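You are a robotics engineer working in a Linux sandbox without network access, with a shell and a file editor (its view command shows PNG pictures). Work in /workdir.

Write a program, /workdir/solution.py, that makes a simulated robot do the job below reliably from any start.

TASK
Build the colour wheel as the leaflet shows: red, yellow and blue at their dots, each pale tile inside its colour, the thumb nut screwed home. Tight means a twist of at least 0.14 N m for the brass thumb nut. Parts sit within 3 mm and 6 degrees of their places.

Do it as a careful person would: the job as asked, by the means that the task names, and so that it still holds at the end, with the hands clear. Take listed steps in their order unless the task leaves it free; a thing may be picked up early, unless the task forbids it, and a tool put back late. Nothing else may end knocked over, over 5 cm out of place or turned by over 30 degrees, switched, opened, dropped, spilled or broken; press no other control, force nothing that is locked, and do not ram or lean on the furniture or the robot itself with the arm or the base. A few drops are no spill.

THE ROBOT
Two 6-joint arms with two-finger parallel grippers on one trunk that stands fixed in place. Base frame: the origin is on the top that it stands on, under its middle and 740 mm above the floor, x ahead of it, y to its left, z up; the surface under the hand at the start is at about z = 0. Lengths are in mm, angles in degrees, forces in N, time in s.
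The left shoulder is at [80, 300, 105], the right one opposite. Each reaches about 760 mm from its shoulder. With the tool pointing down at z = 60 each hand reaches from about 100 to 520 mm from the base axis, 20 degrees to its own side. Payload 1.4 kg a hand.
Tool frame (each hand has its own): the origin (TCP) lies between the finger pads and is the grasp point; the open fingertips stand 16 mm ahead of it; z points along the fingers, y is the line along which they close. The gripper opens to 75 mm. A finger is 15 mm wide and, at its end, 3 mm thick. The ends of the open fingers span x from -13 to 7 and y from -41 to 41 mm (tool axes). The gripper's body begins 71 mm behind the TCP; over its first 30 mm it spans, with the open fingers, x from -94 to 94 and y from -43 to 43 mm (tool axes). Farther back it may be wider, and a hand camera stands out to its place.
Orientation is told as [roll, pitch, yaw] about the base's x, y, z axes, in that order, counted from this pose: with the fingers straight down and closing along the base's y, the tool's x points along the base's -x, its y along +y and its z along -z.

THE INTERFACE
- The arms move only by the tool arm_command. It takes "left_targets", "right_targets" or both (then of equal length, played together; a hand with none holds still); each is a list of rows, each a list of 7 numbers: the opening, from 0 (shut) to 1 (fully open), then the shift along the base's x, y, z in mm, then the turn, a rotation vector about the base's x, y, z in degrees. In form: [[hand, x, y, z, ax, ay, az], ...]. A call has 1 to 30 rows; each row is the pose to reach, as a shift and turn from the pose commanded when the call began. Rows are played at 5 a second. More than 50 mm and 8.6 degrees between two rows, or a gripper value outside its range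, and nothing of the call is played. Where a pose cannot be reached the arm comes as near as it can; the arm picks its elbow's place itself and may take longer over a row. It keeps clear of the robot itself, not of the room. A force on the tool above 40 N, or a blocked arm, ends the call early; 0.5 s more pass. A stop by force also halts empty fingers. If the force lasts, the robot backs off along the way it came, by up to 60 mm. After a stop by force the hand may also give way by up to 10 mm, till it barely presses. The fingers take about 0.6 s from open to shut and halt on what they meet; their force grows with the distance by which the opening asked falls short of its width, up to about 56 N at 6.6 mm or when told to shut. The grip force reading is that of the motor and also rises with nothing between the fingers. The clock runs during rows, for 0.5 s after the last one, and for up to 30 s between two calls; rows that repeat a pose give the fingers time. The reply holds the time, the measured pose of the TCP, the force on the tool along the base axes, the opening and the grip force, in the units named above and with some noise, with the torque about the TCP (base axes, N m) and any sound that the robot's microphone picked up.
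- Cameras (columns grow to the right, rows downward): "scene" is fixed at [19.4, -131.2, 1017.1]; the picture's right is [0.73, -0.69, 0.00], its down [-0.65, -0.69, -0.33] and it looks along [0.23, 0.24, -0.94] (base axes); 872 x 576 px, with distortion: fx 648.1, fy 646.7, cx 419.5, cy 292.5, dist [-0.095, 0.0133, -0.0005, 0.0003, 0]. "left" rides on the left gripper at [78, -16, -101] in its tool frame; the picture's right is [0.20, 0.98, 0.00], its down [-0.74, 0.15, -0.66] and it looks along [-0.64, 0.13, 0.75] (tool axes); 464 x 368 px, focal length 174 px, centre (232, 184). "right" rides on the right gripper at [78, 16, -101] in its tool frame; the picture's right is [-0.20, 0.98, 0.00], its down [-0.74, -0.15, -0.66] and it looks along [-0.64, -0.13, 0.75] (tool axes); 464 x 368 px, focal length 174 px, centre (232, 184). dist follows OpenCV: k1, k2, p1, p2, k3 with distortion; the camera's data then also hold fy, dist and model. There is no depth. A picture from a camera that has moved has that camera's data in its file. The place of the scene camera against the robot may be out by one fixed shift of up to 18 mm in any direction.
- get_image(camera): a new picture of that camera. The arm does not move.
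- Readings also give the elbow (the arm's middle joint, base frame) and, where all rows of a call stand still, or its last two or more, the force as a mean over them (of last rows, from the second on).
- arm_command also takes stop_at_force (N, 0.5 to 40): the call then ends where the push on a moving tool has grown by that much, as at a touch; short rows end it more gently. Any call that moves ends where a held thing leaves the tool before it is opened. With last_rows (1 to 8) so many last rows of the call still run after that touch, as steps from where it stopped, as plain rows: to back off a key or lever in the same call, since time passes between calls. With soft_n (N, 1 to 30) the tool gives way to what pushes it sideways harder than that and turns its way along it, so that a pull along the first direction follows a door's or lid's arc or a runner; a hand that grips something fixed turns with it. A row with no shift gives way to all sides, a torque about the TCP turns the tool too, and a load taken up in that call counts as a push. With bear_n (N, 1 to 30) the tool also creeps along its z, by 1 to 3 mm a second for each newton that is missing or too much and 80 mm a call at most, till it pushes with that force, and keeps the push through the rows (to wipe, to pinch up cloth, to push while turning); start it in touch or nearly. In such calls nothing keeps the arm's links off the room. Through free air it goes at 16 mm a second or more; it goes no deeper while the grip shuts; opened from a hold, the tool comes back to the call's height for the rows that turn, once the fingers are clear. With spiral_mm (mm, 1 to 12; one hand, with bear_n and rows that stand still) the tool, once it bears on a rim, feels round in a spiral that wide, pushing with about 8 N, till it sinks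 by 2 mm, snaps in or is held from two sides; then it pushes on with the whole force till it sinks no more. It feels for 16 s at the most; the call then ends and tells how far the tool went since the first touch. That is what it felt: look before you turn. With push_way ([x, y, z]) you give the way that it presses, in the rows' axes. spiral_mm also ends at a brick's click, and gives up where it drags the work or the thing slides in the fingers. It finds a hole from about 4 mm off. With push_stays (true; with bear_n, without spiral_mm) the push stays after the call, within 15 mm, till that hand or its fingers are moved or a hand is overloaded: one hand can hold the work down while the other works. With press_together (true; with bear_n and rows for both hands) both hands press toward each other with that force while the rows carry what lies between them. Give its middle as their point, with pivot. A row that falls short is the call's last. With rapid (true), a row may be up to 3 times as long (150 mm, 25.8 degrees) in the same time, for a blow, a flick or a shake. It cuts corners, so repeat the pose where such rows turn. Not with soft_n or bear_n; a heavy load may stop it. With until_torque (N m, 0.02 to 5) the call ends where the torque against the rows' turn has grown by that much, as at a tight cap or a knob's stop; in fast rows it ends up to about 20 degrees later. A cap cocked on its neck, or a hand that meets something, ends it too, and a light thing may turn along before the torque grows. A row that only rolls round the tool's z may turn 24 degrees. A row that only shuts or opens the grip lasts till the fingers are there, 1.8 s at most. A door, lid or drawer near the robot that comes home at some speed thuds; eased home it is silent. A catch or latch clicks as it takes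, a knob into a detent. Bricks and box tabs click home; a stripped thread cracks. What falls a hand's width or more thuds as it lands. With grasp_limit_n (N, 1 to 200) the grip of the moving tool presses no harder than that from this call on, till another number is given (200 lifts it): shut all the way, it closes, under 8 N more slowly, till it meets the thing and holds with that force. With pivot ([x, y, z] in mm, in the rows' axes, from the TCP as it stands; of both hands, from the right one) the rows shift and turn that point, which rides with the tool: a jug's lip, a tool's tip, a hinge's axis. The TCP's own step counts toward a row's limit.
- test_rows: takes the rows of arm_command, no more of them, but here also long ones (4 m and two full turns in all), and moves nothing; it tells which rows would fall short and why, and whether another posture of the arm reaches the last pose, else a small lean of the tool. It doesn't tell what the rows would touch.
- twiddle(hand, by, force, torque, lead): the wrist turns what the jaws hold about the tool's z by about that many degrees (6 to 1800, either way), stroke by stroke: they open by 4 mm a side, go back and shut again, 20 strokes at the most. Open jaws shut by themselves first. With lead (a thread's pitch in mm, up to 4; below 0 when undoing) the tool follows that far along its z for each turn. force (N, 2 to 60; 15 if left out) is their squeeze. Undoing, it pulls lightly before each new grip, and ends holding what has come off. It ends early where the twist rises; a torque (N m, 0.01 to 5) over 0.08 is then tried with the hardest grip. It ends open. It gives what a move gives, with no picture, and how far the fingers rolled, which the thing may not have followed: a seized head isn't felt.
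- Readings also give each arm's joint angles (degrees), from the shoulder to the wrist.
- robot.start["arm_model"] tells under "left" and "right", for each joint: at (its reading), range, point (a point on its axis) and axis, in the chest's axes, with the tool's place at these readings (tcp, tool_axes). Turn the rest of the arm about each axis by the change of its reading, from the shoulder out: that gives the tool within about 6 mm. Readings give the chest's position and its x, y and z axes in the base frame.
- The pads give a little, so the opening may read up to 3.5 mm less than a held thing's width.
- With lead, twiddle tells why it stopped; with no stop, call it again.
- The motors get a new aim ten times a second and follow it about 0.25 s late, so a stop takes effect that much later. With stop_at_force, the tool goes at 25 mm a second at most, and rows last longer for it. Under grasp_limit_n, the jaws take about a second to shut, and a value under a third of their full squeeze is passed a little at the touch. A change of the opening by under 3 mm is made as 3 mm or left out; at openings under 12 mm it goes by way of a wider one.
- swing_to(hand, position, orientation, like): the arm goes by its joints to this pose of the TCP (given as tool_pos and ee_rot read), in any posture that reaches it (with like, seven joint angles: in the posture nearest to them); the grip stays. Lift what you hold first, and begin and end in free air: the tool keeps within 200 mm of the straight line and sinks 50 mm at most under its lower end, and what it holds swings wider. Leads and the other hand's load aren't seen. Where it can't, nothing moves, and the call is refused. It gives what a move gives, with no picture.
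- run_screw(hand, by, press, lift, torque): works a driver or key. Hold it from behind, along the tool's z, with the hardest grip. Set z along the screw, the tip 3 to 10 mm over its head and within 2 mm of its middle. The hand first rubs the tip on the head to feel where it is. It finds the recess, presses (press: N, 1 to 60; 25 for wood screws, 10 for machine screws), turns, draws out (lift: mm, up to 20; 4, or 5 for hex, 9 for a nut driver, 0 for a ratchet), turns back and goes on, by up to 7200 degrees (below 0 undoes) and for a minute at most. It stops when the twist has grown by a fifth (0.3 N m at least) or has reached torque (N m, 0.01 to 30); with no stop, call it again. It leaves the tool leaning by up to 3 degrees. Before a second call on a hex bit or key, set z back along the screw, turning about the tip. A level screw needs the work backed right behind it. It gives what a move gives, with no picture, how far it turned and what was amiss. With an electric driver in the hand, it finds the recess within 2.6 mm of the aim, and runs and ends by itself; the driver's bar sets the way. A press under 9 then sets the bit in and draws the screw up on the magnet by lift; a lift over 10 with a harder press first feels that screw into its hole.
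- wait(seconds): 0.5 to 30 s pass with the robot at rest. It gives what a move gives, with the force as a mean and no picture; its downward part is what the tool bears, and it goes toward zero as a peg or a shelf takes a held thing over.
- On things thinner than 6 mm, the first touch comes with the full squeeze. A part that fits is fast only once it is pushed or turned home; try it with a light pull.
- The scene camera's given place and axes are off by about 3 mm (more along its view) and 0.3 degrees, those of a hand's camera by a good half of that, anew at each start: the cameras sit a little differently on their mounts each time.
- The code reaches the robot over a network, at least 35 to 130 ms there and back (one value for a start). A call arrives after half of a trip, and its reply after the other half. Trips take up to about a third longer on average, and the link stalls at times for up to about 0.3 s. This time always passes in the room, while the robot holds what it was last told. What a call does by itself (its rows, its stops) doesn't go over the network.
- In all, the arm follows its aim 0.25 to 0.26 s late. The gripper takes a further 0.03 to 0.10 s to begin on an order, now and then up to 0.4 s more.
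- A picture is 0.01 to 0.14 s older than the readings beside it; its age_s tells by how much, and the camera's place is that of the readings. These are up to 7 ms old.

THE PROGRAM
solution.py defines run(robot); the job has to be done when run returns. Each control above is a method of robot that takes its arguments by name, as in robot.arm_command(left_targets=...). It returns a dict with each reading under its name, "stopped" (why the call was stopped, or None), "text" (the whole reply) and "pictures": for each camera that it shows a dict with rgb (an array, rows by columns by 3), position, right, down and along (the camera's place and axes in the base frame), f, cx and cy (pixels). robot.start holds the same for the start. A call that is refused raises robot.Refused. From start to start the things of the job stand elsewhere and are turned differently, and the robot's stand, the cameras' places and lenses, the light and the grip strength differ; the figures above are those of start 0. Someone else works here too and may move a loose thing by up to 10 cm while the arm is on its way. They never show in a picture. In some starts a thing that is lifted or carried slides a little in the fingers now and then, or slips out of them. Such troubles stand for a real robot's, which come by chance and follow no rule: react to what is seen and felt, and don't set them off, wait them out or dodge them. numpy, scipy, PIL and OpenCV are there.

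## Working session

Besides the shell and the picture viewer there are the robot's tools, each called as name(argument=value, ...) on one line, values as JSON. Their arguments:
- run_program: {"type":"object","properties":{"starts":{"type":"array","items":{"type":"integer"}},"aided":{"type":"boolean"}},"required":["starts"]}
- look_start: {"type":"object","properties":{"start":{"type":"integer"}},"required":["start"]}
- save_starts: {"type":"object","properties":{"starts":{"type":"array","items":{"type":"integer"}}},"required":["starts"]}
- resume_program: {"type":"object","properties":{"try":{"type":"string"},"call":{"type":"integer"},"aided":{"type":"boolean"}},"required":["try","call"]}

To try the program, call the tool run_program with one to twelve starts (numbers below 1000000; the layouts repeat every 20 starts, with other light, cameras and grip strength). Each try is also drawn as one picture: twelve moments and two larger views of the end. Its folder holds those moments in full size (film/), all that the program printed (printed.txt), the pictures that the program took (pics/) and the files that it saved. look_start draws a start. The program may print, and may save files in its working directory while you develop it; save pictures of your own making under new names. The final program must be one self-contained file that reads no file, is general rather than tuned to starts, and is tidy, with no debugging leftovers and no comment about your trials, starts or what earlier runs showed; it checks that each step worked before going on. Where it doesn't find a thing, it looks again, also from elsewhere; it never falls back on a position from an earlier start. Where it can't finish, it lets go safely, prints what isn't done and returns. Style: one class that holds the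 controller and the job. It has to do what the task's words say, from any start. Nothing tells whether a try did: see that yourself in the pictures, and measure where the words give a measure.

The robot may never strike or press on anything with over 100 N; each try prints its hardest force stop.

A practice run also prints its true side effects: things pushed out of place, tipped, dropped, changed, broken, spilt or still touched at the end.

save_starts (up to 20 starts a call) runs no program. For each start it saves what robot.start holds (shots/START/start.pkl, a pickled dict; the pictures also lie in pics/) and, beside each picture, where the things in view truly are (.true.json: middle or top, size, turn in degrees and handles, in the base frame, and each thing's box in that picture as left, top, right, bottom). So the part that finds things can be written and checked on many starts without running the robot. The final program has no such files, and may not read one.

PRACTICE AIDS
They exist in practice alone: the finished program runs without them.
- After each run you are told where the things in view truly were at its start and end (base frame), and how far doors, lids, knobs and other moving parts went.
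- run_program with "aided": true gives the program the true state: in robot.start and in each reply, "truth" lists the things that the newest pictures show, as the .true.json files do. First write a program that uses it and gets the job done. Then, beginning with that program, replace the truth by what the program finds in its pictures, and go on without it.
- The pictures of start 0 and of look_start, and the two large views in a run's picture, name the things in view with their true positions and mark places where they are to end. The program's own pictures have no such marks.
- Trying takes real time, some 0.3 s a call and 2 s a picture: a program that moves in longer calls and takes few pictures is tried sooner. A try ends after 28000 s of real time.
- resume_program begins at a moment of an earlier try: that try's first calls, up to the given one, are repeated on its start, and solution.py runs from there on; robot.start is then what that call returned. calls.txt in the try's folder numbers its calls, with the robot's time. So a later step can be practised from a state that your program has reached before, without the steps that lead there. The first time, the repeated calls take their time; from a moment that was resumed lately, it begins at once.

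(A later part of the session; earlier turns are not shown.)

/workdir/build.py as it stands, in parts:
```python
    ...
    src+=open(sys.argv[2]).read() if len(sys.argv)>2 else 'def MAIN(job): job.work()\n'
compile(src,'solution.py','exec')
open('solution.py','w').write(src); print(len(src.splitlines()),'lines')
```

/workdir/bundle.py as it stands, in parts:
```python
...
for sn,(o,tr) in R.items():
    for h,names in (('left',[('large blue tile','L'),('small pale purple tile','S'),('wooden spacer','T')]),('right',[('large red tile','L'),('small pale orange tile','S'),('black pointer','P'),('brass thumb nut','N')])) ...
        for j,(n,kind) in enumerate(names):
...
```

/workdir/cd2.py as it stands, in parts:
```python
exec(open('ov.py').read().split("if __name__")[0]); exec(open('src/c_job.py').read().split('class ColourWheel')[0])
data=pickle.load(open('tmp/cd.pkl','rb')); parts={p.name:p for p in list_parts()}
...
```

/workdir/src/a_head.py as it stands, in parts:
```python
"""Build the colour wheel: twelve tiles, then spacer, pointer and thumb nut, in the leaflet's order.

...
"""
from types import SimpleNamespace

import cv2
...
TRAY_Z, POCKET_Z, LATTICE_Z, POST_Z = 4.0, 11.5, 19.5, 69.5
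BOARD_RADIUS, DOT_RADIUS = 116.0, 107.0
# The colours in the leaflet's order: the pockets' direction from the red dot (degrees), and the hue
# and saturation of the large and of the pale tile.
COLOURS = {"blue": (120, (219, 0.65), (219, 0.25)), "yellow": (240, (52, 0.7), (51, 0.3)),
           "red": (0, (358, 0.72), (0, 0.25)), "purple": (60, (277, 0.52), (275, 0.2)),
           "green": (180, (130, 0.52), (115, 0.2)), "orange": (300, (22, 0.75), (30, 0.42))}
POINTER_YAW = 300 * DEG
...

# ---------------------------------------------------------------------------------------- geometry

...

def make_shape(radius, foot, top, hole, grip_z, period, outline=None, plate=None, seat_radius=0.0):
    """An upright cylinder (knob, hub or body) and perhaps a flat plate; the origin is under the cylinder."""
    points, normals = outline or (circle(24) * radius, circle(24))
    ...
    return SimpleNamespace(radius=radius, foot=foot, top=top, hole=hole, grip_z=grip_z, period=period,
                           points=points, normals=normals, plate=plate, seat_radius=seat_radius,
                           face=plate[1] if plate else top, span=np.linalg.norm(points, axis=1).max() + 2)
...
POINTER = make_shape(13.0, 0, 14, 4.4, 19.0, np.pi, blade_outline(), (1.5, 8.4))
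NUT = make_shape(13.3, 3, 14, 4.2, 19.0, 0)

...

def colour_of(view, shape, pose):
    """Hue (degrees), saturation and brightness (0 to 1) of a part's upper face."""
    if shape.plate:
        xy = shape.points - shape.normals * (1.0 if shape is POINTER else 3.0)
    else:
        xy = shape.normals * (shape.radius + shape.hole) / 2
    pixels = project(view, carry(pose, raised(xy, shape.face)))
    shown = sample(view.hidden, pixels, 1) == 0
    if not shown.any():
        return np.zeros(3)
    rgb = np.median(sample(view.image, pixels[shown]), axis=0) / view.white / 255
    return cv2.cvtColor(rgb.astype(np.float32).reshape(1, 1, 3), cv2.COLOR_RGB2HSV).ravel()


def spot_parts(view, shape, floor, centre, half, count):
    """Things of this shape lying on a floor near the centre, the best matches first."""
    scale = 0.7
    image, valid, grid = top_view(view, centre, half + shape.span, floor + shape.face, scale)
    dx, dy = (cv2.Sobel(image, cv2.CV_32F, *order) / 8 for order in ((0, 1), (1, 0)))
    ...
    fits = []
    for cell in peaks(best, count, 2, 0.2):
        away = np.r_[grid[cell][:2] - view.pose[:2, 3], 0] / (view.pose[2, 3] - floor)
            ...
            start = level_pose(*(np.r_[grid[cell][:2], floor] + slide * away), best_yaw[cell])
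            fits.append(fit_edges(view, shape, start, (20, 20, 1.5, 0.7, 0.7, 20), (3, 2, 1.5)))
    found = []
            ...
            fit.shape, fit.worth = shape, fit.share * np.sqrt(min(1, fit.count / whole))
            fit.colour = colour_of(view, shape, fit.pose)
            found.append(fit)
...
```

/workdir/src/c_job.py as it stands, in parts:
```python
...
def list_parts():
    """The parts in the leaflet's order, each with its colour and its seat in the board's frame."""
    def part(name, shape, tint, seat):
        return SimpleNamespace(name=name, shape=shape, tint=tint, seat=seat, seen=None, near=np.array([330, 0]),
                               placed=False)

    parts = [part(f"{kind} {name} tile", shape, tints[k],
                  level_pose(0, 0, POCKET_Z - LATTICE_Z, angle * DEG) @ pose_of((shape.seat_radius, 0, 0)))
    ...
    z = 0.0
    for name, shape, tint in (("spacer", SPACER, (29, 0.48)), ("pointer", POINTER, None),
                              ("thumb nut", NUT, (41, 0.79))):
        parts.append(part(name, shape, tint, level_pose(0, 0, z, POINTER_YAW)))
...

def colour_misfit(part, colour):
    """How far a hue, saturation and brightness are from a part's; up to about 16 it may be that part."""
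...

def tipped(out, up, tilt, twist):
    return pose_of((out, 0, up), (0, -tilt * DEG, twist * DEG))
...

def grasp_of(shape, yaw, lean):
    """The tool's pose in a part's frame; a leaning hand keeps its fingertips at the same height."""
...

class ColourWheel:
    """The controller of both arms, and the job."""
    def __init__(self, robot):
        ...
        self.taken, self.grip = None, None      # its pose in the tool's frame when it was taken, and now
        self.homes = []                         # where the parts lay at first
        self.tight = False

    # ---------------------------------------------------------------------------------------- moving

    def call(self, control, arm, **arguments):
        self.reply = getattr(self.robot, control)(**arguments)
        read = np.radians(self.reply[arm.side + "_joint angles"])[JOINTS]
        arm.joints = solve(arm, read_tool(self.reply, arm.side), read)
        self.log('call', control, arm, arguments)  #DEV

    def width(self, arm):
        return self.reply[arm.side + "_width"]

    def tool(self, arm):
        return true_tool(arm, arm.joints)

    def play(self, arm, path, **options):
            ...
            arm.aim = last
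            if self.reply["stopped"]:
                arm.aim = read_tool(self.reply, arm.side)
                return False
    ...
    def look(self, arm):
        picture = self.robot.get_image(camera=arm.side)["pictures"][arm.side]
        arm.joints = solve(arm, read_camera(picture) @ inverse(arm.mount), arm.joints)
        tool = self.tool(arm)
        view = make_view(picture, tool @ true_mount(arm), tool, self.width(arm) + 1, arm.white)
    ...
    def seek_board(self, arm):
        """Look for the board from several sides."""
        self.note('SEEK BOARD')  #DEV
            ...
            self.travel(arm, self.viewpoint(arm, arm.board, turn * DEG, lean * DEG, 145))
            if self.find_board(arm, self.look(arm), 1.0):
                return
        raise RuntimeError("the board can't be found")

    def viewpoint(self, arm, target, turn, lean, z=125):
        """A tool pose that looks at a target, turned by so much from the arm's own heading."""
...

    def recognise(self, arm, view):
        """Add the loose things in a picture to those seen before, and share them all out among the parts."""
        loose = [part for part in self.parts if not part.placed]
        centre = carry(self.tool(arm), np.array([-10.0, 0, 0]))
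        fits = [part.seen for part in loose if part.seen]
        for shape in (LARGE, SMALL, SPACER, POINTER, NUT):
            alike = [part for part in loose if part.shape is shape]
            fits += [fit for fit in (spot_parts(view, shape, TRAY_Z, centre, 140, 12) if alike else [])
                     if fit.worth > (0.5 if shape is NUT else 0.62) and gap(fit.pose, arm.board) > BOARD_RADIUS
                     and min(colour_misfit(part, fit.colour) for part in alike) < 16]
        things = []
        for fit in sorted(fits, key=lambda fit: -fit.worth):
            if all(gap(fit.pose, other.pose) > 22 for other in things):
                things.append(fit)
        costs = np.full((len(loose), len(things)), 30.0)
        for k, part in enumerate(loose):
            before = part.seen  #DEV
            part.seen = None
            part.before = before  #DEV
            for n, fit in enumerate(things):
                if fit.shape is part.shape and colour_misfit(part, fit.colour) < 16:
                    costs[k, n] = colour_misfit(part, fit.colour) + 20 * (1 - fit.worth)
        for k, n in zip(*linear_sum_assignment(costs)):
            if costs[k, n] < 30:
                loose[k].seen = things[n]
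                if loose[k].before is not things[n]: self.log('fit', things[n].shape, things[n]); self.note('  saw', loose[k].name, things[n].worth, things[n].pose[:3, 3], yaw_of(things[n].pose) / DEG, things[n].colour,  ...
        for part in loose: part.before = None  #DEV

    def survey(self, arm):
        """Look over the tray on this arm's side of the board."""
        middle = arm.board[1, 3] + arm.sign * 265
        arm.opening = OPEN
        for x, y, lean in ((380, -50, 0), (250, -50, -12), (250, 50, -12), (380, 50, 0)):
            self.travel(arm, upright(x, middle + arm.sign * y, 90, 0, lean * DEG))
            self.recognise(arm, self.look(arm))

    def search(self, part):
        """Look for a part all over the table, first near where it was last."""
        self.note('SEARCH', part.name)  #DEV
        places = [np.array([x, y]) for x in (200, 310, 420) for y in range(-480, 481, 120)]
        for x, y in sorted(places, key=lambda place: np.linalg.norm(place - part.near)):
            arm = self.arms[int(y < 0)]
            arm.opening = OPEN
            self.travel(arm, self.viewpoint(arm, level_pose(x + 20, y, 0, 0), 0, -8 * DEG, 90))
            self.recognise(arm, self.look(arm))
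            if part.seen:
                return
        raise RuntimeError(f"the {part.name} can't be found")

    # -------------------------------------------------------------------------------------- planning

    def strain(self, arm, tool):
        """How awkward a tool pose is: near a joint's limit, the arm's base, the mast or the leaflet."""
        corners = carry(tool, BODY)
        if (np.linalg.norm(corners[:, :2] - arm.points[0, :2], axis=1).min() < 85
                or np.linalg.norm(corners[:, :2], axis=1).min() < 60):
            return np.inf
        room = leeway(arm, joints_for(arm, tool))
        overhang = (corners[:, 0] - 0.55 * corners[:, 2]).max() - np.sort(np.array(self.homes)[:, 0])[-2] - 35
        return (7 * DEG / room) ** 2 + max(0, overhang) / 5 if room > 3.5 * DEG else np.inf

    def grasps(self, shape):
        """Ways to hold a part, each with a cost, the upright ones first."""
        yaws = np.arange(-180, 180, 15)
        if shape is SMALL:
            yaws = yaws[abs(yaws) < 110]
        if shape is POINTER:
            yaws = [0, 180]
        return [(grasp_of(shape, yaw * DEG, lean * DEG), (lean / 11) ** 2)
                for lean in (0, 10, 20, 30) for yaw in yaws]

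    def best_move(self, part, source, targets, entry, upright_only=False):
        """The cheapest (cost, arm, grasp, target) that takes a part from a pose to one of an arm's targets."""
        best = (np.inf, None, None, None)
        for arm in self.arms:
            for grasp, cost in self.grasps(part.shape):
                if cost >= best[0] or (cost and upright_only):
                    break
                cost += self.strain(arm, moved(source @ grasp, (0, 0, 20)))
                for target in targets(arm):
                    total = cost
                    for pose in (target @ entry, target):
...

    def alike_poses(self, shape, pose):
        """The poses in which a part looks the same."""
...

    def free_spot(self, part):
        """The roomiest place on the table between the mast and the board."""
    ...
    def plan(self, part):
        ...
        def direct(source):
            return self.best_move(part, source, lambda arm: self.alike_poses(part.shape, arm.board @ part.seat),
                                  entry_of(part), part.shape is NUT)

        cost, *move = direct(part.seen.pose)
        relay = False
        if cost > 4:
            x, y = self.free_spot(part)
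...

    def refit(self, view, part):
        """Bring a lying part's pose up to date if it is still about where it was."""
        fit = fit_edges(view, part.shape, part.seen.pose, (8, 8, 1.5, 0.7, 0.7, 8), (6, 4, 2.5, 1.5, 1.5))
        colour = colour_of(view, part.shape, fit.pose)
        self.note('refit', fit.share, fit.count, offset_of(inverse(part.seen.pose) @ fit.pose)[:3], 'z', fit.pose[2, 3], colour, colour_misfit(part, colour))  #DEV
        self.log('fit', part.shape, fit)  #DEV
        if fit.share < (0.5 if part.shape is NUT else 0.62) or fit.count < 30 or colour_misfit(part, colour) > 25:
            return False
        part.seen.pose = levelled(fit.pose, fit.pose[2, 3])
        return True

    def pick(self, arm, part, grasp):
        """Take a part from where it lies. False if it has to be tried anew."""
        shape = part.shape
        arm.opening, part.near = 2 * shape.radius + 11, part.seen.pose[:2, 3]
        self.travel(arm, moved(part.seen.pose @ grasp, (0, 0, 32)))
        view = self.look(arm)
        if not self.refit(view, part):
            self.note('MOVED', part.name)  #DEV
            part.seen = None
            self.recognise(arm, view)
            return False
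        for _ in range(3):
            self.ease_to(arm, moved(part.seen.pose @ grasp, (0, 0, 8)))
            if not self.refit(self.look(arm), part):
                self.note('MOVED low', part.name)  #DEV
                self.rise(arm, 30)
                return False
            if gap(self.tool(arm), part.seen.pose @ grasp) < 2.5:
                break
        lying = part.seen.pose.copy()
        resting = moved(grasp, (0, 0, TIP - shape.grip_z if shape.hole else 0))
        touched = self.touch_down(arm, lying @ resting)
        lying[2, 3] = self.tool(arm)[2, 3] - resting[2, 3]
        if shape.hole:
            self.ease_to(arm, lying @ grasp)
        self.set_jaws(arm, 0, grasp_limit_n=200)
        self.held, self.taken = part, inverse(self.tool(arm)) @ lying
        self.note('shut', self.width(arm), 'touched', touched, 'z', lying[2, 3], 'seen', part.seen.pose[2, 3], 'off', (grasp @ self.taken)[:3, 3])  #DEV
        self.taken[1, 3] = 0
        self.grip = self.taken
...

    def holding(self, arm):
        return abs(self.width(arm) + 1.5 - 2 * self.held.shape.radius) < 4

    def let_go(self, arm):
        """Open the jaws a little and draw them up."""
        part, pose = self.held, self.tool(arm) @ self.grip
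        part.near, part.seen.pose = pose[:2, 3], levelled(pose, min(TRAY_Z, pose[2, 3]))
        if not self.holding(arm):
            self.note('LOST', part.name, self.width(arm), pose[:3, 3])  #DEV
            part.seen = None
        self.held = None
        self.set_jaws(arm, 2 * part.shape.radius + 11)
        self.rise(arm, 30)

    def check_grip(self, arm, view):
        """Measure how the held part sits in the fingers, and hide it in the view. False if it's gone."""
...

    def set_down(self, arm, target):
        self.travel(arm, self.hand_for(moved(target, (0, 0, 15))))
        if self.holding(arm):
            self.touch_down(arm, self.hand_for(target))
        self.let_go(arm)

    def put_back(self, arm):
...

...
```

```bash
cd /workdir && cp -r src src_v3 && python3 - <<'E'
import re
def sub(path, old, new, n=1):
    s=open(path).read(); assert s.count(old)==n, (s.count(old), old); open(path,'w').write(s.replace(old,new))
A='src/a_head.py'; C='src/c_job.py'
sub(A,'from types import SimpleNamespace\n','from itertools import product\nfrom types import SimpleNamespace\n')
sub(A,'''COLOURS = {"blue": (120, (219, 0.65), (219, 0.25)), "yellow": (240, (52, 0.7), (51, 0.3)),
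           "red": (0, (358, 0.72), (0, 0.25)), "purple": (60, (277, 0.52), (275, 0.2)),
           "green": (180, (130, 0.52), (115, 0.2)), "orange": (300, (22, 0.75), (30, 0.42))}''',
'''COLOURS = {"blue": (120, (223, 0.62), (217, 0.28)), "yellow": (240, (49, 0.74), (52, 0.29)),
           "red": (0, (0, 0.65), (0, 0.28)), "purple": (60, (268, 0.51), (270, 0.22)),
           "green": (180, (133, 0.51), (121, 0.2)), "orange": (300, (23, 0.74), (27, 0.48))}''')
s=open(A).read()
a=s.index('def colour_of'); b=s.index('def spot_parts')
s=s[:a]+'''def colour_of(view, shape, pose):
    """Hue (degrees), saturation, brightness and doubt of each colour that a part's upper face may have.

    There are several where a channel is overexposed, since that may be brighter than it shows.
    """
    if shape.plate:
        xy = shape.points - shape.normals * (1.0 if shape is POINTER else 3.0)
    else:
        xy = shape.normals * (shape.radius + shape.hole) / 2
    pixels = project(view, carry(pose, raised(xy, shape.face)))
    shown = sample(view.hidden, pixels, 1) == 0
    rgb = np.median(sample(view.image, pixels[shown]), axis=0) if shown.any() else np.zeros(3)
    gains = np.array(list(product(*[(1, 1.08, 1.16, 1.24) if level > 248 else (1,) for level in rgb])))
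    colours = cv2.cvtColor((rgb * gains / view.white / 255).astype(np.float32)[None], cv2.COLOR_RGB2HSV)[0]
    return np.c_[colours, (((gains - 1) / 0.2) ** 2).sum(1)]


'''+s[b:]
open(A,'w').write(s)
sub(A,'''def spot_parts(view, shape, floor, centre, half, count):
    """Things of this shape lying on a floor near the centre, the best matches first."""
    scale = 0.7
    image, valid, grid = top_view(view, centre, half + shape.span, floor + shape.face, scale)''',
'''def spot_parts(view, shape, centre, floor, play):
    """Things of this shape that lie near the centre, with so much play in their height and tilt."""
    scale = 0.7
    image, valid, grid = top_view(view, centre, 140 + shape.span, floor + shape.face, scale)''')
sub(A,'peaks(best, count, 2, 0.2)','peaks(best, 12, 2, 0.2)')
sub(A,'(20, 20, 1.5, 0.7, 0.7, 20), (3, 2, 1.5)))','(20, 20, *play, 20), (3, 2, 1.5)))')
sub(A,'fit.colour = colour_of(view, shape, fit.pose)','fit.colours = [colour_of(view, shape, fit.pose)]')
sub(A,'''BOARD_RADIUS, DOT_RADIUS = 116.0, 107.0
''','''BOARD_RADIUS, DOT_RADIUS = 116.0, 107.0
FLAT, ASKEW = (1.5, 0.7, 0.7), (4, 8, 8)    # play in height and tilt (degrees) of a part that was laid or fell
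''')

s=open(C).read()
def swap(first, nxt, new):
    global s
    a=s.index(first); b=s.index(nxt,a+1); s=s[:a]+new+s[b:]
swap('    def part(name, shape, tint, seat):','    parts = [part(','''    def part(name, shape, tint, seat):
        return SimpleNamespace(name=name, shape=shape, tint=tint, seat=seat, placed=False,
                               seen=None, near=np.array([330, 0]), fallen=False, failures=[])

''')
s=s.replace('(29, 0.48)','(29, 0.5)').replace('(41, 0.79)','(42, 0.78)')
swap('def colour_misfit','def tipped','''def colour_misfit(part, colours):
    """How far the colours seen of a thing are from a part's; up to about 16 it may be that part."""
    def misfit(hue, saturation, value, doubt):
        if part.tint is None:
            return (np.maximum(0, value - 0.3) / 0.06) ** 2
        spread = 16 if 90 < part.tint[0] < 320 else 8
        return (wrap(hue - part.tint[0], 360) / spread) ** 2 + ((saturation - part.tint[1]) / 0.09) ** 2 + doubt

    return np.mean([min(misfit(*colour.T).min(), 30) for colour in colours])


''')
s=s.replace('''        self.homes = []                         # where the parts lay at first
''','''        self.homes = []                         # where the parts lay at first
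        self.far = 510.0                        # the leaflet stands beyond this x
''')
swap('    def call(self','    def width','''    def call(self, control, arm, **arguments):
        self.reply = getattr(self.robot, control)(**arguments)
        self.read_joints(arm, read_tool(self.reply, arm.side))
        self.log('call', control, arm, arguments)  #DEV

    def read_joints(self, arm, tool):
        """Take over the arm's joint readings, refined by the finer reading of its tool."""
        coarse = np.radians(self.reply[arm.side + "_joint angles"])[JOINTS]
        fine = solve(arm, tool, coarse)
        arm.joints = coarse if fine is None else fine

''')
s=s.replace('''        arm.joints = solve(arm, read_camera(picture) @ inverse(arm.mount), arm.joints)
''','''        self.read_joints(arm, read_camera(picture) @ inverse(arm.mount))
''')
s=s.replace('''            if self.reply["stopped"]:
                arm.aim = read_tool''','''            if self.reply["stopped"] or "out of reach" in self.reply["text"]:
                arm.aim = read_tool''')
swap('    def recognise','    def survey','''    def recognise(self, arm, view):
        """Add the loose things in a picture to those seen before."""
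        loose = [part for part in self.parts if not part.placed]
        fits = []
        for shape in (LARGE, SMALL, SPACER, POINTER, NUT):
            alike = [part for part in loose if part.shape is shape]
            fits += [fit for fit in (spot_parts(view, shape, self.tool(arm)[:3, 3], TRAY_Z, FLAT) if alike else [])
                     if fit.worth > shape.least and gap(fit.pose, arm.board) > BOARD_RADIUS
                     and min(colour_misfit(part, fit.colours) for part in alike) < 16]
        self.share_out(fits)

    def share_out(self, fits=()):
        """Decide by shape and colour which of the loose things, known or newly seen, is which part."""
        loose, things = [part for part in self.parts if not part.placed], []
        for fit in sorted([part.seen for part in loose if part.seen] + list(fits), key=lambda fit: -fit.worth):
            same = next((thing for thing in things if gap(thing.pose, fit.pose) < 22), None)
            if same is None and fit.pose[0, 3] < self.far:
                things.append(fit)
            elif same and same.shape is fit.shape:
                same.colours = same.colours + fit.colours
        misfits = np.array([[colour_misfit(part, thing.colours) if thing.shape is part.shape else np.inf
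                             for thing in things] for part in loose])
        costs = np.where(misfits < 16, misfits + [20 * (1 - thing.worth) for thing in things], 30)
        choice = dict(zip(*linear_sum_assignment(costs)))
        for k, part in enumerate(loose):
            before = part.seen  #DEV
            part.seen = things[choice[k]] if k in choice and misfits[k, choice[k]] < 16 else None
            if part.seen and before is not part.seen: self.log('fit', part.shape, part.seen); self.note('  saw', part.name, part.seen.worth, part.seen.pose[:3, 3], yaw_of(part.seen.pose) / DEG, part.seen.colours[0][0], misfits[k, choice[k]], 'SWAP' if before and gap(before.pose, part.seen.pose) > 22 else '')  #DEV

    def recognise_fallen(self, arm, view, part):
        """Look for a part that fell: it may lie askew, on the board or on other parts."""
        others = [arm.board @ other.seat if other.placed else other.seen.pose
                  for other in self.parts if other.shape is part.shape and (other.placed or other.seen)]
        fits = [fit for floor in (TRAY_Z, POCKET_Z, LATTICE_Z)
                for fit in spot_parts(view, part.shape, self.tool(arm)[:3, 3], floor, ASKEW)
                if fit.worth > part.shape.least and colour_misfit(part, fit.colours) < 7 and fit.pose[0, 3] < self.far
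                and all(np.linalg.norm(fit.pose[:3, 3] - pose[:3, 3]) > 8 for pose in others)]
        for fit in fits: self.note('  fallen?', fit.worth, fit.share, fit.pose[:3, 3], turn_of(fit.pose) / DEG, colour_misfit(part, fit.colours))  #DEV
        part.seen = max(fits, key=lambda fit: fit.worth - colour_misfit(part, fit.colours) / 40, default=None)
        if part.seen: self.log('fit', part.shape, part.seen)  #DEV

''')
swap('    def search(self','    # ------','''    def search(self, part):
        """Look for a part all over the table, first near where it was last."""
        self.note('SEARCH', part.name)  #DEV
        places = [np.array([x, y]) for x in (200, 310, 420) for y in range(-480, 481, 120)]
        for x, y in sorted([part.near] + places, key=lambda place: np.linalg.norm(place - part.near)):
            arm = self.arms[int(y < 0)]
            arm.opening = OPEN
            tool = self.viewpoint(arm, level_pose(x + 20, y, 0, 0), 0, -8 * DEG, 90)
            self.travel(arm, at_height(tool, max(90, self.cruising_height(arm, tool))))
            view = self.look(arm)
            self.recognise(arm, view)
            if part.fallen and not part.seen:
                self.recognise_fallen(arm, view, part)
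            if part.seen:
                return
        raise RuntimeError(f"the {part.name} can't be found")

''')
swap('    def strain(self','    def alike_poses','''    def strain(self, arm, tool):
        """How awkward a tool pose is: near a joint's limit, the arm's base, the mast, the post or the leaflet."""
        corners = carry(tool, BODY)
        if (np.linalg.norm(corners[:, :2] - arm.points[0, :2], axis=1).min() < 95
                or np.linalg.norm(corners[:, :2], axis=1).min() < 60
                or near_fingers(carry(inverse(tool), np.r_[arm.board[:2, 3], POST_Z]))):
            return np.inf
        room = leeway(arm, joints_for(arm, tool))
        overhang = (corners[:, 0] - 0.55 * corners[:, 2]).max() - self.far + 10
        return (7 * DEG / room) ** 2 + max(0, overhang) / 5 if room > 3.5 * DEG else np.inf

    def best_move(self, part, source, targets, entry, upright_only=False):
        """The cheapest (cost, arm, grasp, target) that takes a part from a pose to one of an arm's targets."""
        best = (np.inf, None, None, None)
        for arm in self.arms:
            for grasp, cost in grasps_of(part.shape):
                if cost >= best[0] or (cost and upright_only):
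                    break
                cost += 3 * sum(side == arm.side and np.linalg.norm(turn_of(failed @ inverse(grasp))) < 25 * DEG
                                for side, failed in part.failures)
                cost += self.strain(arm, source @ grasp)
                for target in targets(arm):
                    total = cost
                    for pose in (target @ entry, target):
                        total += self.strain(arm, pose @ grasp) / 2 if total < best[0] else 0
                    if total < best[0]:
                        best = (total, arm, grasp, target)
        return best

''')
swap('    def alike_poses','    def free_spot','')
s=s.replace('self.alike_poses','alike_poses')
swap('def grasp_of','class ColourWheel','''def alike_poses(shape, pose):
    """The poses in which a part looks the same."""
    return [pose @ level_pose(0, 0, 0, yaw) for yaw in np.arange(0, 2 * np.pi - 1e-6, shape.period or np.pi / 6)]


def grasps_of(shape):
    """Poses of the tool in a part's frame, each with a cost, the upright ones first."""
    grasps = []
    for lean, cost in ((0, 0), (10 * DEG, 1.5), (20 * DEG, 6), (30 * DEG, 12)):
        z = shape.grip_z + TIP * (np.cos(lean) - 1) + 5 * np.sin(lean)      # the fingertips stay as high
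        for yaw in (0, 180) if shape is POINTER else range(-105, 106, 15) if shape is SMALL else range(-180, 180, 15):
            grasps.append((upright(0, 0, z, yaw * DEG, lean), cost))
    return grasps


def near_fingers(point):
    """Whether a point in the tool's frame is beside the slightly open fingers and hardly clear of them."""
    x, y, depth = point[0], abs(point[1]), (TIP - point[2]) / 74
    return depth > 0 and np.hypot(x, y) > 10 and -14 - 56 * depth < x < 13 + 5 * depth and y < 21 + 20 * depth


''')
s=s.replace('''        cost, *move = direct(part.seen.pose)
        relay = False
        if cost > 4:''','''        cost, *move = (np.inf,) if part.fallen else direct(part.seen.pose)
        relay = False
        if cost > 4:''')
swap('    def refit(self','    def holding','''    def refit(self, view, part):
        """Bring a lying part's pose up to date. False if it's gone, or its colour shows it to be another."""
        thing, play = part.seen, ASKEW if part.fallen else FLAT
        fit = fit_edges(view, part.shape, thing.pose, (8, 8, *play, 8), (6, 4, 2.5, 1.5, 1.5))
        colour = colour_of(view, part.shape, fit.pose)
        self.note('refit', fit.share, fit.count, offset_of(inverse(thing.pose) @ fit.pose)[:3], 'z', fit.pose[2, 3], 'tilt', tilt_of(fit.pose) / DEG, colour[0], colour_misfit(part, [colour]))  #DEV
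        self.log('fit', part.shape, fit)  #DEV
        if fit.share < part.shape.least - 0.1 * part.fallen or fit.count < 30 or colour_misfit(part, [colour]) > 25:
            return False
        thing.pose, thing.colours = levelled(fit.pose, fit.pose[2, 3]), thing.colours + [colour]
        self.share_out()
        return part.seen is thing

    def approach(self, arm, part, grasp):
        """Bring the open fingers just above a part's grip, following it in pictures. False if it isn't there."""
        thing = part.seen
        arm.opening, part.near = 2 * part.shape.radius + 11, thing.pose[:2, 3]
        above = moved(thing.pose @ grasp, (0, 0, 32))
        self.travel(arm, above)
        for step in range(4):
            view = self.look(arm)
            if not self.refit(view, part):
                self.note('MOVED', part.name, step)  #DEV
                if part.seen is thing:
                    part.seen = None
                    self.recognise(arm, view)
                break
            if step and gap(self.tool(arm), thing.pose @ grasp) < (2.5 if step < 3 else 4):
                return True
            self.ease_to(arm, moved(thing.pose @ grasp, (0, 0, 8)))
        return False

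    def pick(self, arm, part, grasp):
        """Feel for the height of a part that the fingers are above, and lift it. False if that fails."""
        shape, lying = part.shape, part.seen.pose.copy()
        resting = moved(grasp, (0, 0, TIP - shape.grip_z if shape.hole else 0))
        touched = self.touch_down(arm, lying @ resting)
        felt = self.tool(arm)[2, 3] - resting[2, 3]
        if felt > lying[2, 3] + (12 if part.fallen else 7):
            self.note('BLOCKED', felt - lying[2, 3])  #DEV
            return False
        if touched:
            lying[2, 3] = felt
        if shape.hole or not touched:
            self.ease_to(arm, lying @ grasp)
        self.set_jaws(arm, 0, grasp_limit_n=200)
        self.held, self.taken = part, inverse(self.tool(arm)) @ lying
        self.note('shut', self.width(arm), 'touched', touched, 'z', lying[2, 3], 'seen', part.seen.pose[2, 3], 'off', (grasp @ self.taken)[:3, 3])  #DEV
        self.taken[1, 3] = 0
        self.grip = self.taken
        if self.holding(arm):
            self.rise(arm, 30)
            if self.check_grip(arm, self.look(arm)):
                return True
        self.let_go(arm)
        return False

''')
swap('    def let_go','    def check_grip','''    def let_go(self, arm):
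        """Open the jaws a little and draw them up; a part that they no longer hold counts as fallen."""
        part, pose = self.held, self.tool(arm) @ self.grip
        part.near, part.seen.pose = pose[:2, 3], levelled(pose, min(TRAY_Z, pose[2, 3]))
        part.fallen, self.held = not self.holding(arm), None
        if part.fallen:
            self.note('LOST', part.name, self.width(arm), pose[:3, 3])  #DEV
            part.seen = None
        self.set_jaws(arm, 2 * part.shape.radius + 11)
        self.rise(arm, 30)

''')
swap('    def set_down','    def line_up','''    def set_down(self, arm, target):
        """Leave the held part in this pose on the table or a tray."""
        if self.holding(arm):
            self.travel(arm, self.hand_for(moved(target, (0, 0, 15))))
        if self.holding(arm):
            self.touch_down(arm, self.hand_for(target))
        self.let_go(arm)

''')
swap('    def line_up','    def tip_in','''    def line_up(self, arm, entry):
        """Hold the part at a pose in the board's frame, going by pictures that show both. False if that fails."""
        above = False
        for _ in range(8):
            goal = self.hand_for(arm.board @ entry)
            if not self.holding(arm) or leeway(arm, joints_for(arm, goal)) < 2 * DEG:
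                return False
            high = gap(goal, self.tool(arm)) > 15
            if high:
                self.travel(arm, at_height(goal, max(goal[2, 3] + 8, self.cruising_height(arm, goal))))
            else:
                if self.tool(arm)[2, 3] > goal[2, 3] + 20:
                    self.travel(arm, moved(goal, (0, 0, 8)))
                self.ease_to(arm, goal)
            view = self.look(arm)
            if not self.check_grip(arm, view):
                return False
            if not self.find_board(arm, view):
                self.seek_board(arm)
                continue
            miss = self.held_offset(arm, arm.board @ entry)
            self.note('lineup', miss / [1, 1, 1, DEG, DEG, DEG])  #DEV
            if not high and np.hypot(*miss[:2]) < 1.8:
                break
        return np.linalg.norm(self.held_offset(arm, arm.board @ entry)[:3]) < 5

'''.replace('        above = False\n',''))
swap('    def insert(self','    # ------','''    def insert(self, arm, target):
        """Bring the held part to its seat and leave it there; failing that, put it back."""
        part = self.held
        seat = inverse(arm.board) @ target
        for _ in range(2):
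            if not self.line_up(arm, seat @ entry_of(part)):
                break
            if (self.slip_on if part.shape.hole else self.tip_in)(arm, arm.board @ seat) and self.holding(arm):
                self.let_go(arm)
                part.seen, part.placed = None, self.seated(arm, part)
                part.fallen = not part.placed
                return
            self.rise(arm, entry_of(part)[2, 3] - self.held_offset(arm, arm.board @ seat)[2], 4)
        self.note('PUT BACK', part.name)  #DEV
        self.set_down(arm, part.seen.pose)

    def seated(self, arm, part):
        """Whether the part that was just let go is seen in its place."""
        if part.shape is NUT:
            return self.nut_height(arm) is not None
        view = self.look(arm)
        if not self.find_board(arm, view):
            self.seek_board(arm)
            view = self.look(arm)
        fit = fit_edges(view, part.shape, arm.board @ part.seat, (1, 1, 0.3, 0.3, 0.3, 1.5), (2.5, 1.5, 1.5))
        self.log('fit', part.shape, fit)  #DEV
        self.note('seated', part.name, fit.share, fit.count, offset_of(inverse(arm.board @ part.seat) @ fit.pose) / [1, 1, 1, DEG, DEG, DEG], colour_misfit(part, [colour_of(view, part.shape, fit.pose)]), 'NOT SEATED' if fit.share <= 0.35 else '')  #DEV
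        return fit.share > 0.35

''')
s=s.replace('''            beyond = np.array(twists[-8:]) - np.median(twists)
            tight = beyond[-1] > TIGHT + 0.12 or (beyond > TIGHT + 0.04).sum() > 2
''','''            beyond = np.array(twists[-5:]) - np.median(twists)
            tight = beyond[-1] > TIGHT + 0.16 or beyond.mean() > TIGHT + 0.08
''')
s=s.replace('seen is not None and seen < 1.8','seen is not None and seen < 2.5')
swap('    def install(self','    def finish','''    def install(self, part):
        """Get a part into its place, in as many moves and tries as that takes."""
        for _ in range(12):
            if not part.seen:
                self.search(part)
            arm, grasp, target, relay = self.plan(part)
            if self.approach(arm, part, grasp):
                part.failures.append((arm.side, grasp))
                if self.pick(arm, part, grasp):
                    (self.set_down if relay else self.insert)(arm, target)
            if part.placed:
                return
        raise RuntimeError(f"the {part.name} doesn't go into its place")

    def build(self):
        for arm in self.arms:
            self.calibrate(arm)
            self.survey(arm)
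        for part in self.parts:
            if not part.seen:
                self.search(part)
        self.homes = [part.seen.pose[:2, 3] for part in self.parts if part.seen]
        self.far = sorted(x for x, _ in self.homes)[-2] + 45
        self.share_out()
        self.assemble()

    def assemble(self):
        for part in self.parts:
            if part.placed: continue  #DEV
            self.checkpoint('before ' + part.name)  #DEV
            self.install(part)
        self.checkpoint('nut on')  #DEV
        self.screw_home()

''')
s=s.replace('''                if self.held:
                    self.put_back(arm)''','''                if self.held:
                    self.set_down(arm, self.held.seen.pose)''')
open(C,'w').write(s)
sub(A,'''def make_shape(radius, foot, top, hole, grip_z, period, outline=None, plate=None, seat_radius=0.0):
    """An upright cylinder (knob, hub or body) and perhaps a flat plate; the origin is under the cylinder."""''',
'''def make_shape(radius, foot, top, hole, grip_z, period, outline=None, plate=None, seat_radius=0.0, least=0.62):
    """An upright cylinder (knob, hub or body) and perhaps a flat plate; the origin is under the cylinder.

    The shape repeats after a turn by the period (0 if it's round); at least that share of its edges must be seen.
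    """''')
sub(A,'points=points, normals=normals, plate=plate, seat_radius=seat_radius,','points=points, normals=normals, plate=plate, seat_radius=seat_radius, least=least,')
sub(A,'NUT = make_shape(13.3, 3, 14, 4.2, 19.0, 0)','NUT = make_shape(13.3, 3, 14, 4.2, 19.0, 0, least=0.5)')
E
python3 build.py dev && cat > tplan.py <<'E'
import sys,time
from tp import layout
exec(open('solution.py').read())
import os; os.chdir('tmp')
for s in map(int,sys.argv[1:]):
    os.chdir('..'); st,th=layout(s); os.chdir('tmp'); job=Dev(SimpleNamespace(start=st)); job.out=open('/dev/null','w')
    b=th['colour wheel board']
    for a in job.arms: a.board=level_pose(*b['centre'][:2],LATTICE_Z,(b['yaw']+90)*DEG)
    for p in job.parts:
        t=th[{'spacer':'wooden spacer','pointer':'black pointer','thumb nut':'brass thumb nut'}.get(p.name,p.name.replace('pale','small pale'))]
        p.seen=SimpleNamespace(pose=level_pose(*t['centre'][:2],4,(t['yaw']+90)*DEG))
    job.homes=[p.seen.pose[:2,3] for p in job.parts]; job.far=sorted(x for x,_ in job.homes)[-2]+45; out=[]; t0=time.time()
    for p in job.parts:
        o=''
        for k in range(3):
            try: arm,g,t,relay=job.plan(p)
            except RuntimeError: o+='XX'; break
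            o+=arm.side[0]+'%d'%round(tilt_of(g)/DEG)
            if not relay: break
            p.seen.pose=t
        p.placed=True; out.append('%6s'%o)
    print('%2d'%s,*out,job.free_spot(p),[len(job.longest_stroke(a)) for a in job.arms],'%.0fs'%(time.time()-t0),flush=True)
E
nproc; for k in 0 1 2 3; do python3 tplan.py $(seq $k 4 19) > tmp/tp$k.txt & done; wait; cat tmp/tp?.txt | sort -n
```

```text
1433 lines
2
 0     l0     l0   r0l0   r0l0     l0     l0   r0l0   r0l0     l0     l0     l0   r0l0     l0   r0l0   r0l0 [210  10] [29, 0] 96s
 1     l0     l0     r0     r0     r0     l0     r0     r0     l0     l0     l0     r0     l0     r0     r0 [ 170 -100] [14, 29] 17s
 2     l0     l0     r0   r0l0     r0     l0     r0     r0     l0     l0     l0     r0     l0    r10     r0 [130 -30] [29, 5] 37s
 3     l0     l0     r0     r0     r0     l0     r0     r0     l0     l0     l0     r0     l0     r0     r0 [160 -90] [17, 29] 16s
 4     l0     l0   r0l0   r0l0     l0     l0   r0l0   r0l0     l0     l0     l0   r0l0     l0   r0l0   r0l0 [190   0] [29, 0] 48s
 5     l0     l0     r0     r0     r0     l0     r0     r0     l0     l0     l0     r0     l0     r0     r0 [ 110 -100] [29, 29] 16s
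 6     l0     l0     r0     r0     r0     l0     r0     r0     l0     l0     l0     r0     l0     r0     r0 [120 -70] [29, 29] 13s
 7     l0   l0r0     r0     r0     r0   l0r0     r0     r0     r0     r0   l0r0     r0   l0r0     r0     r0 [160 -10] [0, 29] 68s
 8     l0     l0   r0l0   r0l0     l0     l0     r0   r0l0     l0     l0     l0     r0     l0   r0l0   r0l0 [160 -20] [29, 2] 30s
 9     l0     l0     r0     r0     r0     l0     r0     r0     l0     l0     l0     r0     l0     r0     r0 [180 -80] [10, 12] 15s
10     l0     l0     r0     r0     r0     l0     r0     r0     l0     l0     l0     r0     l0     r0     r0 [ 150 -100] [29, 29] 14s
11     l0     l0     r0     r0     r0   l0r0     r0     r0     l0    l10     l0     r0     l0     r0     r0 [170  10] [4, 29] 17s
12     l0     l0   r0l0   r0l0     r0     l0     r0   r0l0     l0     l0     l0     r0     l0   r0l0   r0l0 [190 -30] [29, 1] 36s
13     l0     l0     r0     r0     r0     l0     r0     r0     l0     l0     l0     r0     l0     r0     r0 [ 170 -100] [14, 16] 15s
15     l0     l0     r0    r10   r0l0     l0    r10     r0     l0     l0     l0    r10     l0    r10     r0 [200 -50] [29, 2] 16s
16     l0     l0     r0     r0     r0     l0     r0     r0     l0     l0     l0     r0     l0    r10     r0 [140 -70] [29, 11] 5sTraceback (most recent call last):
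  File "/workdir/tplan.py", line 10, in <module>
    t=th[{'spacer':'wooden spacer','pointer':'black pointer','thumb nut':'brass thumb nut'}.get(p.name,p.name.replace('pale','small pale'))]
      ~~^^^^^^^^^^^^^^^^^^^^^^^^^^^^^^^^^^^^^^^^^^^^^^^^^^^^^^^^^^^^^^^^^^^^^^^^^^^^^^^^^^^^^^^^^^^^^^^^^^^^^^^^^^^^^^^^^^^^^^^^^^^^^^^^^^^^
KeyError: 'small pale blue tile'
Traceback (most recent call last):
  File "/workdir/tplan.py", line 10, in <module>
    t=th[{'spacer':'wooden spacer','pointer':'black pointer','thumb nut':'brass thumb nut'}.get(p.name,p.name.replace('pale','small pale'))]
      ~~^^^^^^^^^^^^^^^^^^^^^^^^^^^^^^^^^^^^^^^^^^^^^^^^^^^^^^^^^^^^^^^^^^^^^^^^^^^^^^^^^^^^^^^^^^^^^^^^^^^^^^^^^^^^^^^^^^^^^^^^^^^^^^^^^^^^
KeyError: 'large green tile'
Traceback (most recent call last):
  File "/workdir/tplan.py", line 10, in <module>
    t=th[{'spacer':'wooden spacer','pointer':'black pointer','thumb nut':'brass thumb nut'}.get(p.name,p.name.replace('pale','small pale'))]
      ~~^^^^^^^^^^^^^^^^^^^^^^^^^^^^^^^^^^^^^^^^^^^^^^^^^^^^^^^^^^^^^^^^^^^^^^^^^^^^^^^^^^^^^^^^^^^^^^^^^^^^^^^^^^^^^^^^^^^^^^^^^^^^^^^^^^^^
KeyError: 'small pale red tile'
```

```bash
cd /workdir && python3 - <<'E'
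from tp import *
st,th0=layout(0)
for s in range(20):
    st,th=layout(s)
    if set(th)!=set(th0): print(s,set(th0)-set(th),set(th)-set(th0))
E
ls shots
```

```text
14 {'large green tile'} {'tile tray'}
17 {'small pale blue tile', 'small pale orange tile'} {'tile tray', 'tile and pointer tray'}
19 {'small pale red tile'} {'tile tray'}
0
1
10
11
12
13
14
15
16
17
18
19
2
3
4
5
6
7
8
9
```

```bash
cd /workdir && grep -h "NUT seen" runs/012*/notes.txt | awk '{print $6}' | sort -g | head -20 | tr '\n' ' '; echo; for d in runs/012*; do grep -h "NUT seen" $d/notes.txt | awk '{gsub(/\]/,""); printf "%s ", $NF}'; echo; done; grep -h "nut turned" runs/012*/notes.txt | awk '{print $7}' | sort -g | sed -n '1p;2p;100p;$p'
```

```text
0.60 0.65 0.71 0.72 0.72 0.73 0.73 0.73 0.74 0.75 0.75 0.75 0.75 0.75 0.76 0.76 0.77 0.77 0.77 0.77 
8.57 7.94 7.42 6.58 5.75 4.86 4.56 3.91 3.05 2.54 1.91 0.86 0.63 
8.07 7.73 6.74 6.33 5.45 4.74 4.03 3.65 2.88 2.37 1.48 0.92 0.00 
7.49 6.56 6.45 5.41 4.80 4.03 3.35 3.59 1.99 1.70 1.28 0.18 0.50 
7.78 7.61 7.11 6.13 5.68 4.83 4.32 3.63 2.53 2.01 1.65 0.65 0.96 
7.89 7.26 6.81 5.66 5.26 4.59 4.14 3.19 3.02 2.24 1.46 0.45 0.15 
8.13 7.49 6.90 6.15 5.59 4.75 4.29 3.58 2.92 2.31 1.86 1.05 0.85 
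7.61 6.91 6.29 5.45 5.58 4.38 3.71 3.64 2.43 1.94 1.19 0.36 1.02 
8.16 7.29 7.16 6.13 5.67 4.89 4.18 3.67 2.83 2.18 1.33 0.68 0.49 
8.09 7.71 6.83 6.15 5.65 5.02 4.20 3.98 2.45 2.25 1.66 0.60 1.51 
8.68 7.92 7.27 6.46 5.75 5.20 4.64 3.70 2.97 2.39 1.78 1.17 1.00 
8.29 8.12 6.95 6.28 5.57 4.85 4.20 3.50 2.79 1.88 1.19 0.93 0.86 
8.30 7.67 7.12 6.64 5.47 4.93 4.49 3.59 2.78 1.94 1.27 0.84 1.17 
26.10
26.10
26.30
27.40
```

```bash
cd /workdir && python3 - <<'E'
C='src/c_job.py'; s=open(C).read()
def swap(first, nxt, new):
    global s
    a=s.index(first); b=s.index(nxt,a+1); s=s[:a]+new+s[b:]
def sub(old,new):
    global s
    assert s.count(old)==1,(s.count(old),old); s=s.replace(old,new)
sub('''    def viewpoint(self''','''    def look_at_board(self, arm):
        """A picture that shows the board: from where the hand is or, failing that, from elsewhere."""
        view = self.look(arm)
        return view if self.find_board(arm, view) else self.seek_board(arm)

    def viewpoint(self''')
sub('''        """Look for the board from several sides."""''','''        """Look for the board from several sides, and give the picture that shows it."""''')
sub('''            if self.find_board(arm, self.look(arm), 1.0):
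                return
''','''            view = self.look(arm)
            if self.find_board(arm, view, 1.0):
                return view
''')
sub('''        if part.shape is NUT:
            return self.nut_height(arm) is not None
        view = self.look(arm)
        if not self.find_board(arm, view):
            self.seek_board(arm)
            view = self.look(arm)
''','''        view = self.look_at_board(arm)
''')
sub('''part.seen, part.placed = None, self.seated(arm, part)
                part.fallen = not part.placed
                return
''','''part.seen, part.placed = None, part.shape is NUT or self.seated(arm, part)
                part.fallen = not part.placed
                return part.placed
''')
sub('''        self.set_down(arm, part.seen.pose)

    def seated''','''        self.set_down(arm, part.seen.pose)
        return False

    def seated''')
sub('''"""Bring the held part to its seat and leave it there; failing that, put it back."""''','''"""Bring the held part to its seat and leave it there. False if it was put back or fell."""''')
sub('''        """Leave the held part in this pose on the table or a tray."""
''','''        """Leave the held part in this pose on the table or a tray. False if it fell."""
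        part = self.held
''')
sub('''            self.touch_down(arm, self.hand_for(target))
        self.let_go(arm)
''','''            self.touch_down(arm, self.hand_for(target))
        self.let_go(arm)
        return not part.fallen
''')
sub('''            if self.approach(arm, part, grasp):
                part.failures.append((arm.side, grasp))
                if self.pick(arm, part, grasp):
                    (self.set_down if relay else self.insert)(arm, target)
            if part.placed:
                return
''','''            deliver = self.set_down if relay else self.insert
            if not (self.approach(arm, part, grasp) and self.pick(arm, part, grasp) and deliver(arm, target)):
                part.failures.append((arm.side, grasp))
            elif part.placed:
                return
''')
sub('''            self.travel(arm, moved(goal, (0, 0, 20)))
            self.find_board(arm, self.look(arm))
''','''            self.travel(arm, moved(goal, (0, 0, 20)))
            self.look_at_board(arm)
            self.travel(arm, self.nut_hand(arm, yaw, height + 20))
''')
swap('    def screw_home','    # ------','''    def screw_home(self, nut):
        """Run the nut down in long, light strokes, and tighten it when it is near the pointer."""
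        arm, stroke = max(((arm, self.longest_stroke(arm)) for arm in self.arms), key=lambda pair: len(pair[1]))
        self.note('NUT stroke', arm.side, len(stroke))  #DEV
        if len(stroke) < 5:
            raise RuntimeError("the thumb nut is out of reach")
        drop = PITCH * (stroke[0] - stroke[-1]) / (2 * np.pi)
        height, expected, twists, tight = 8.0, 10.0, [], False
        while not tight and expected > -10:
            self.swing_round_nut(arm, stroke[0], height)
            height, expected = self.nut_height(arm, max(0, height - drop)), expected - drop
            last = min(height, expected) < drop + 0.7
            if last: self.checkpoint('tighten')  #DEV
            self.set_jaws(arm, 0, grasp_limit_n=45 if last else 15)
            nut.placed = abs(self.width(arm) - 2 * NUT.radius) < 4
            if nut.placed and last:
                tight = self.tighten(arm, stroke, height, twists)
            elif nut.placed:
                twists.append(self.turn_nut(arm, stroke, height, 1.5))
            self.set_jaws(arm, 2 * NUT.radius + 12)
            if not nut.placed:
                nut.fallen, height = True, 8.0
                self.install(nut)
        self.rise(arm, 25)
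        self.tight = tight and self.nut_height(arm, height) < 2.5

''')
sub('''        self.set_jaws(arm, 0, grasp_limit_n=45)
        self.turn_nut(arm, stroke[:1]''','''        self.turn_nut(arm, stroke[:1]''')
sub('''    def nut_height(self, arm):
        """How high the nut stands above its seat, or None if it isn't seen on the post."""
        view = self.look(arm)
        if not self.find_board(arm, view):
            return None
''','''    def nut_height(self, arm, estimate):
        """How high the nut stands above its seat; the estimate if a picture doesn't tell."""
        view = self.look(arm)
        if not self.find_board(arm, view):
            return estimate
''')
sub('''if fit.share > 0.5 else None''','''if fit.share > NUT.least else estimate''')
sub('self.screw_home()','self.screw_home(self.parts[-1])')
sub('''        except (RuntimeError, self.robot.Refused) as trouble:
            print("Stopped:", trouble)
            self.note('FAIL', trouble)  #DEV
        self.finish()''','''        except (RuntimeError, self.robot.Refused) as trouble:
            print("Stopped:", trouble)
            self.note('FAIL', trouble)  #DEV
        finally:
            self.finish()''')
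open(C,'w').write(s)
t=open('tplan.py').read()
t=t.replace("t=th[{","t=th.get({").replace("'small pale'))]","'small pale')),th['large blue tile'])")
open('tplan.py','w').write(t)
E
python3 build.py dev; python3 tplan.py 14 17 > tmp/tp0.txt & python3 tplan.py 18 19 > tmp/tp1.txt; wait; cat tmp/tp0.txt tmp/tp1.txt
```

```text
1436 lines
14     l0     l0     r0     r0     l0     l0     r0     r0     l0     l0     l0     r0     l0     r0     r0 [ 130 -100] [29, 29] 7s
17     l0     l0     r0     r0     r0     l0     l0     r0     l0     l0     l0     l0     l0     XX     r0 [110 -60] [29, 29] 6s
18     l0     l0     r0     r0     r0     l0     r0     r0     l0     l0     l0     r0     l0     r0     r0 [ 140 -100] [29, 29] 7s
19     l0     l0     r0     r0     r0     l0     r0     r0     l0     l0     l0     r0     l0     r0     r0 [ 140 -100] [29, 29] 7s
```

```bash
cd /workdir && python3 - <<'E'
from tp import *
exec(open('solution.py').read())
ev=pickle.load(open('runs/012_start24/log.pkl','rb'))[0]
st,th=layout(4); arm=describe_arm(st,'right'); print(arm.points[0])
for e in ev:
    if e[0]=='call' and e[1] in (183,185,195):
        T=read_tool(e[5],'right'); c=carry(T,BODY); print(T[:3,3],c.round(0).tolist(),np.linalg.norm(c[:,:2]-arm.points[0,:2],axis=1).min())
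out=[]
import glob
for d in glob.glob('runs/012*')+glob.glob('runs/008*'):
    for e in pickle.load(open(d+'/log.pkl','rb'))[0]:
        if e[0]=='call':
            T=read_tool(e[5],e[3]); c=carry(T,BODY); b=arm.points[0,:2]*(1,-1 if e[3]=='left' else 1)
            out.append((np.linalg.norm(c[:,:2]-b,axis=1).min(),d,e[1],'reach' in e[5]['text'],T[:3,3].round(0),round(tilt_of(T)/DEG),round(yaw_of(T@DOWN)/DEG)))
seen=set()
for o in sorted(out,key=lambda o:o[0]):
    if (o[1],o[2]//12) not in seen and o[0]<108: seen.add((o[1],o[2]//12)); print('%.0f'%o[0],*o[1:])
st,th=layout(17); print(th['black pointer'],th['colour wheel board'])
E
```

```text
[  60.2 -300.    64. ]
[ 247.8 -232.2   53.3] [[325.0, -242.0, 152.0], [287.0, -165.0, 152.0], [158.0, -315.0, 102.0], [127.0, -252.0, 102.0]] 82.32738890343683
[ 249.5 -230.4   49.5] [[326.0, -241.0, 149.0], [288.0, -164.0, 148.0], [159.0, -313.0, 97.0], [128.0, -250.0, 97.0]] 84.8030594808116
[ 249.9 -227.    40. ] [[326.0, -239.0, 139.0], [290.0, -161.0, 139.0], [158.0, -308.0, 88.0], [129.0, -244.0, 88.0]] 88.24429679016836
75 runs/008_start2 15 False [178. 194.  64.] 4 -45
78 runs/008_start2 11 False [182. 190.  59.] 3 -45
81 runs/012_start24 188 False [ 245. -233.   96.] 19 26
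82 runs/012_start36 166 False [ 239. -264.   67.] 6 6
83 runs/012_start36 172 False [ 239. -264.   60.] 5 6
85 runs/012_start38 71 False [242. 326.  37.] 2 -23
85 runs/012_start38 74 False [243. 326.  30.] 2 -23
86 runs/012_start24 193 False [ 248. -228.   60.] 19 26
86 runs/012_start24 218 False [ 249. -227.   65.] 21 26
86 runs/012_start25 122 False [ 194. -218.   64.] 4 -22
87 runs/012_start24 215 False [ 250. -226.   54.] 21 27
88 runs/008_start13 64 False [249. 328.  64.] 3 -20
91 runs/012_start35 162 False [ 255. -286.   71.] 3 -13
91 runs/012_start36 209 False [243. 274.  61.] 1 -14
91 runs/012_start34 74 False [218. 332.  58.] 1 -39
92 runs/012_start34 70 False [219. 333.  37.] 0 -39
92 runs/008_start0 186 False [ 248. -228.   62.] 19 -13
94 runs/012_start25 297 False [ 241. -377.   49.] 3 -1
94 runs/012_start35 168 False [ 258. -287.   57.] 3 -14
94 runs/008_start9 64 False [253. 323.  65.] 3 -24
94 runs/012_start25 67 False [220. 335.  68.] 3 -42
95 runs/012_start35 205 False [238. 249.  61.] 2 -17
95 runs/008_start2 326 False [ 263. -300.   51.] 9 10
95 runs/012_start31 66 False [254. 270.  66.] 2 -22
96 runs/012_start25 73 False [221. 334.  59.] 3 -43
96 runs/008_start0 192 False [ 252. -228.   56.] 19 -15
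96 runs/012_start31 72 False [255. 270.  55.] 1 -22
97 runs/008_start2 323 False [ 267. -299.   20.] 10 9
99 runs/012_start25 198 False [218. 204.  66.] 3 -77
101 runs/012_start25 204 False [218. 203.  59.] 2 -77
102 runs/012_start34 287 False [ 248. -378.   30.] 1 2
102 runs/012_start34 292 False [ 247. -379.   49.] 1 1
102 runs/012_start27 144 False [ 256. -329.   55.] 2 -38
103 runs/012_start27 143 False [ 258. -329.   29.] 1 -38
104 runs/012_start35 71 False [240. 376.  56.] 1 63
108 runs/012_start25 162 False [ 187. -312.   63.] 3 69
108 runs/008_start2 140 False [ 196. -161.   68.] 2 4
108 runs/012_start24 19 False [252. 323.  86.] 7 -2
{'name': 'black pointer', 'centre': [235.0, -323.0, 11.0], 'size': [26.0, 144.0, 14.0], 'yaw': -95.0, 'tilt': 0, 'foot_top_z': [4.0, 18.0]} {'name': 'colour wheel board', 'centre': [250.0, 53.0, 34.0], 'size': [232.0, 232.0, 69.0], 'yaw': -89.0, 'tilt': 0, 'foot_top_z': [0.0, 69.0], 'box': [0, 0, 75, 52]}
```

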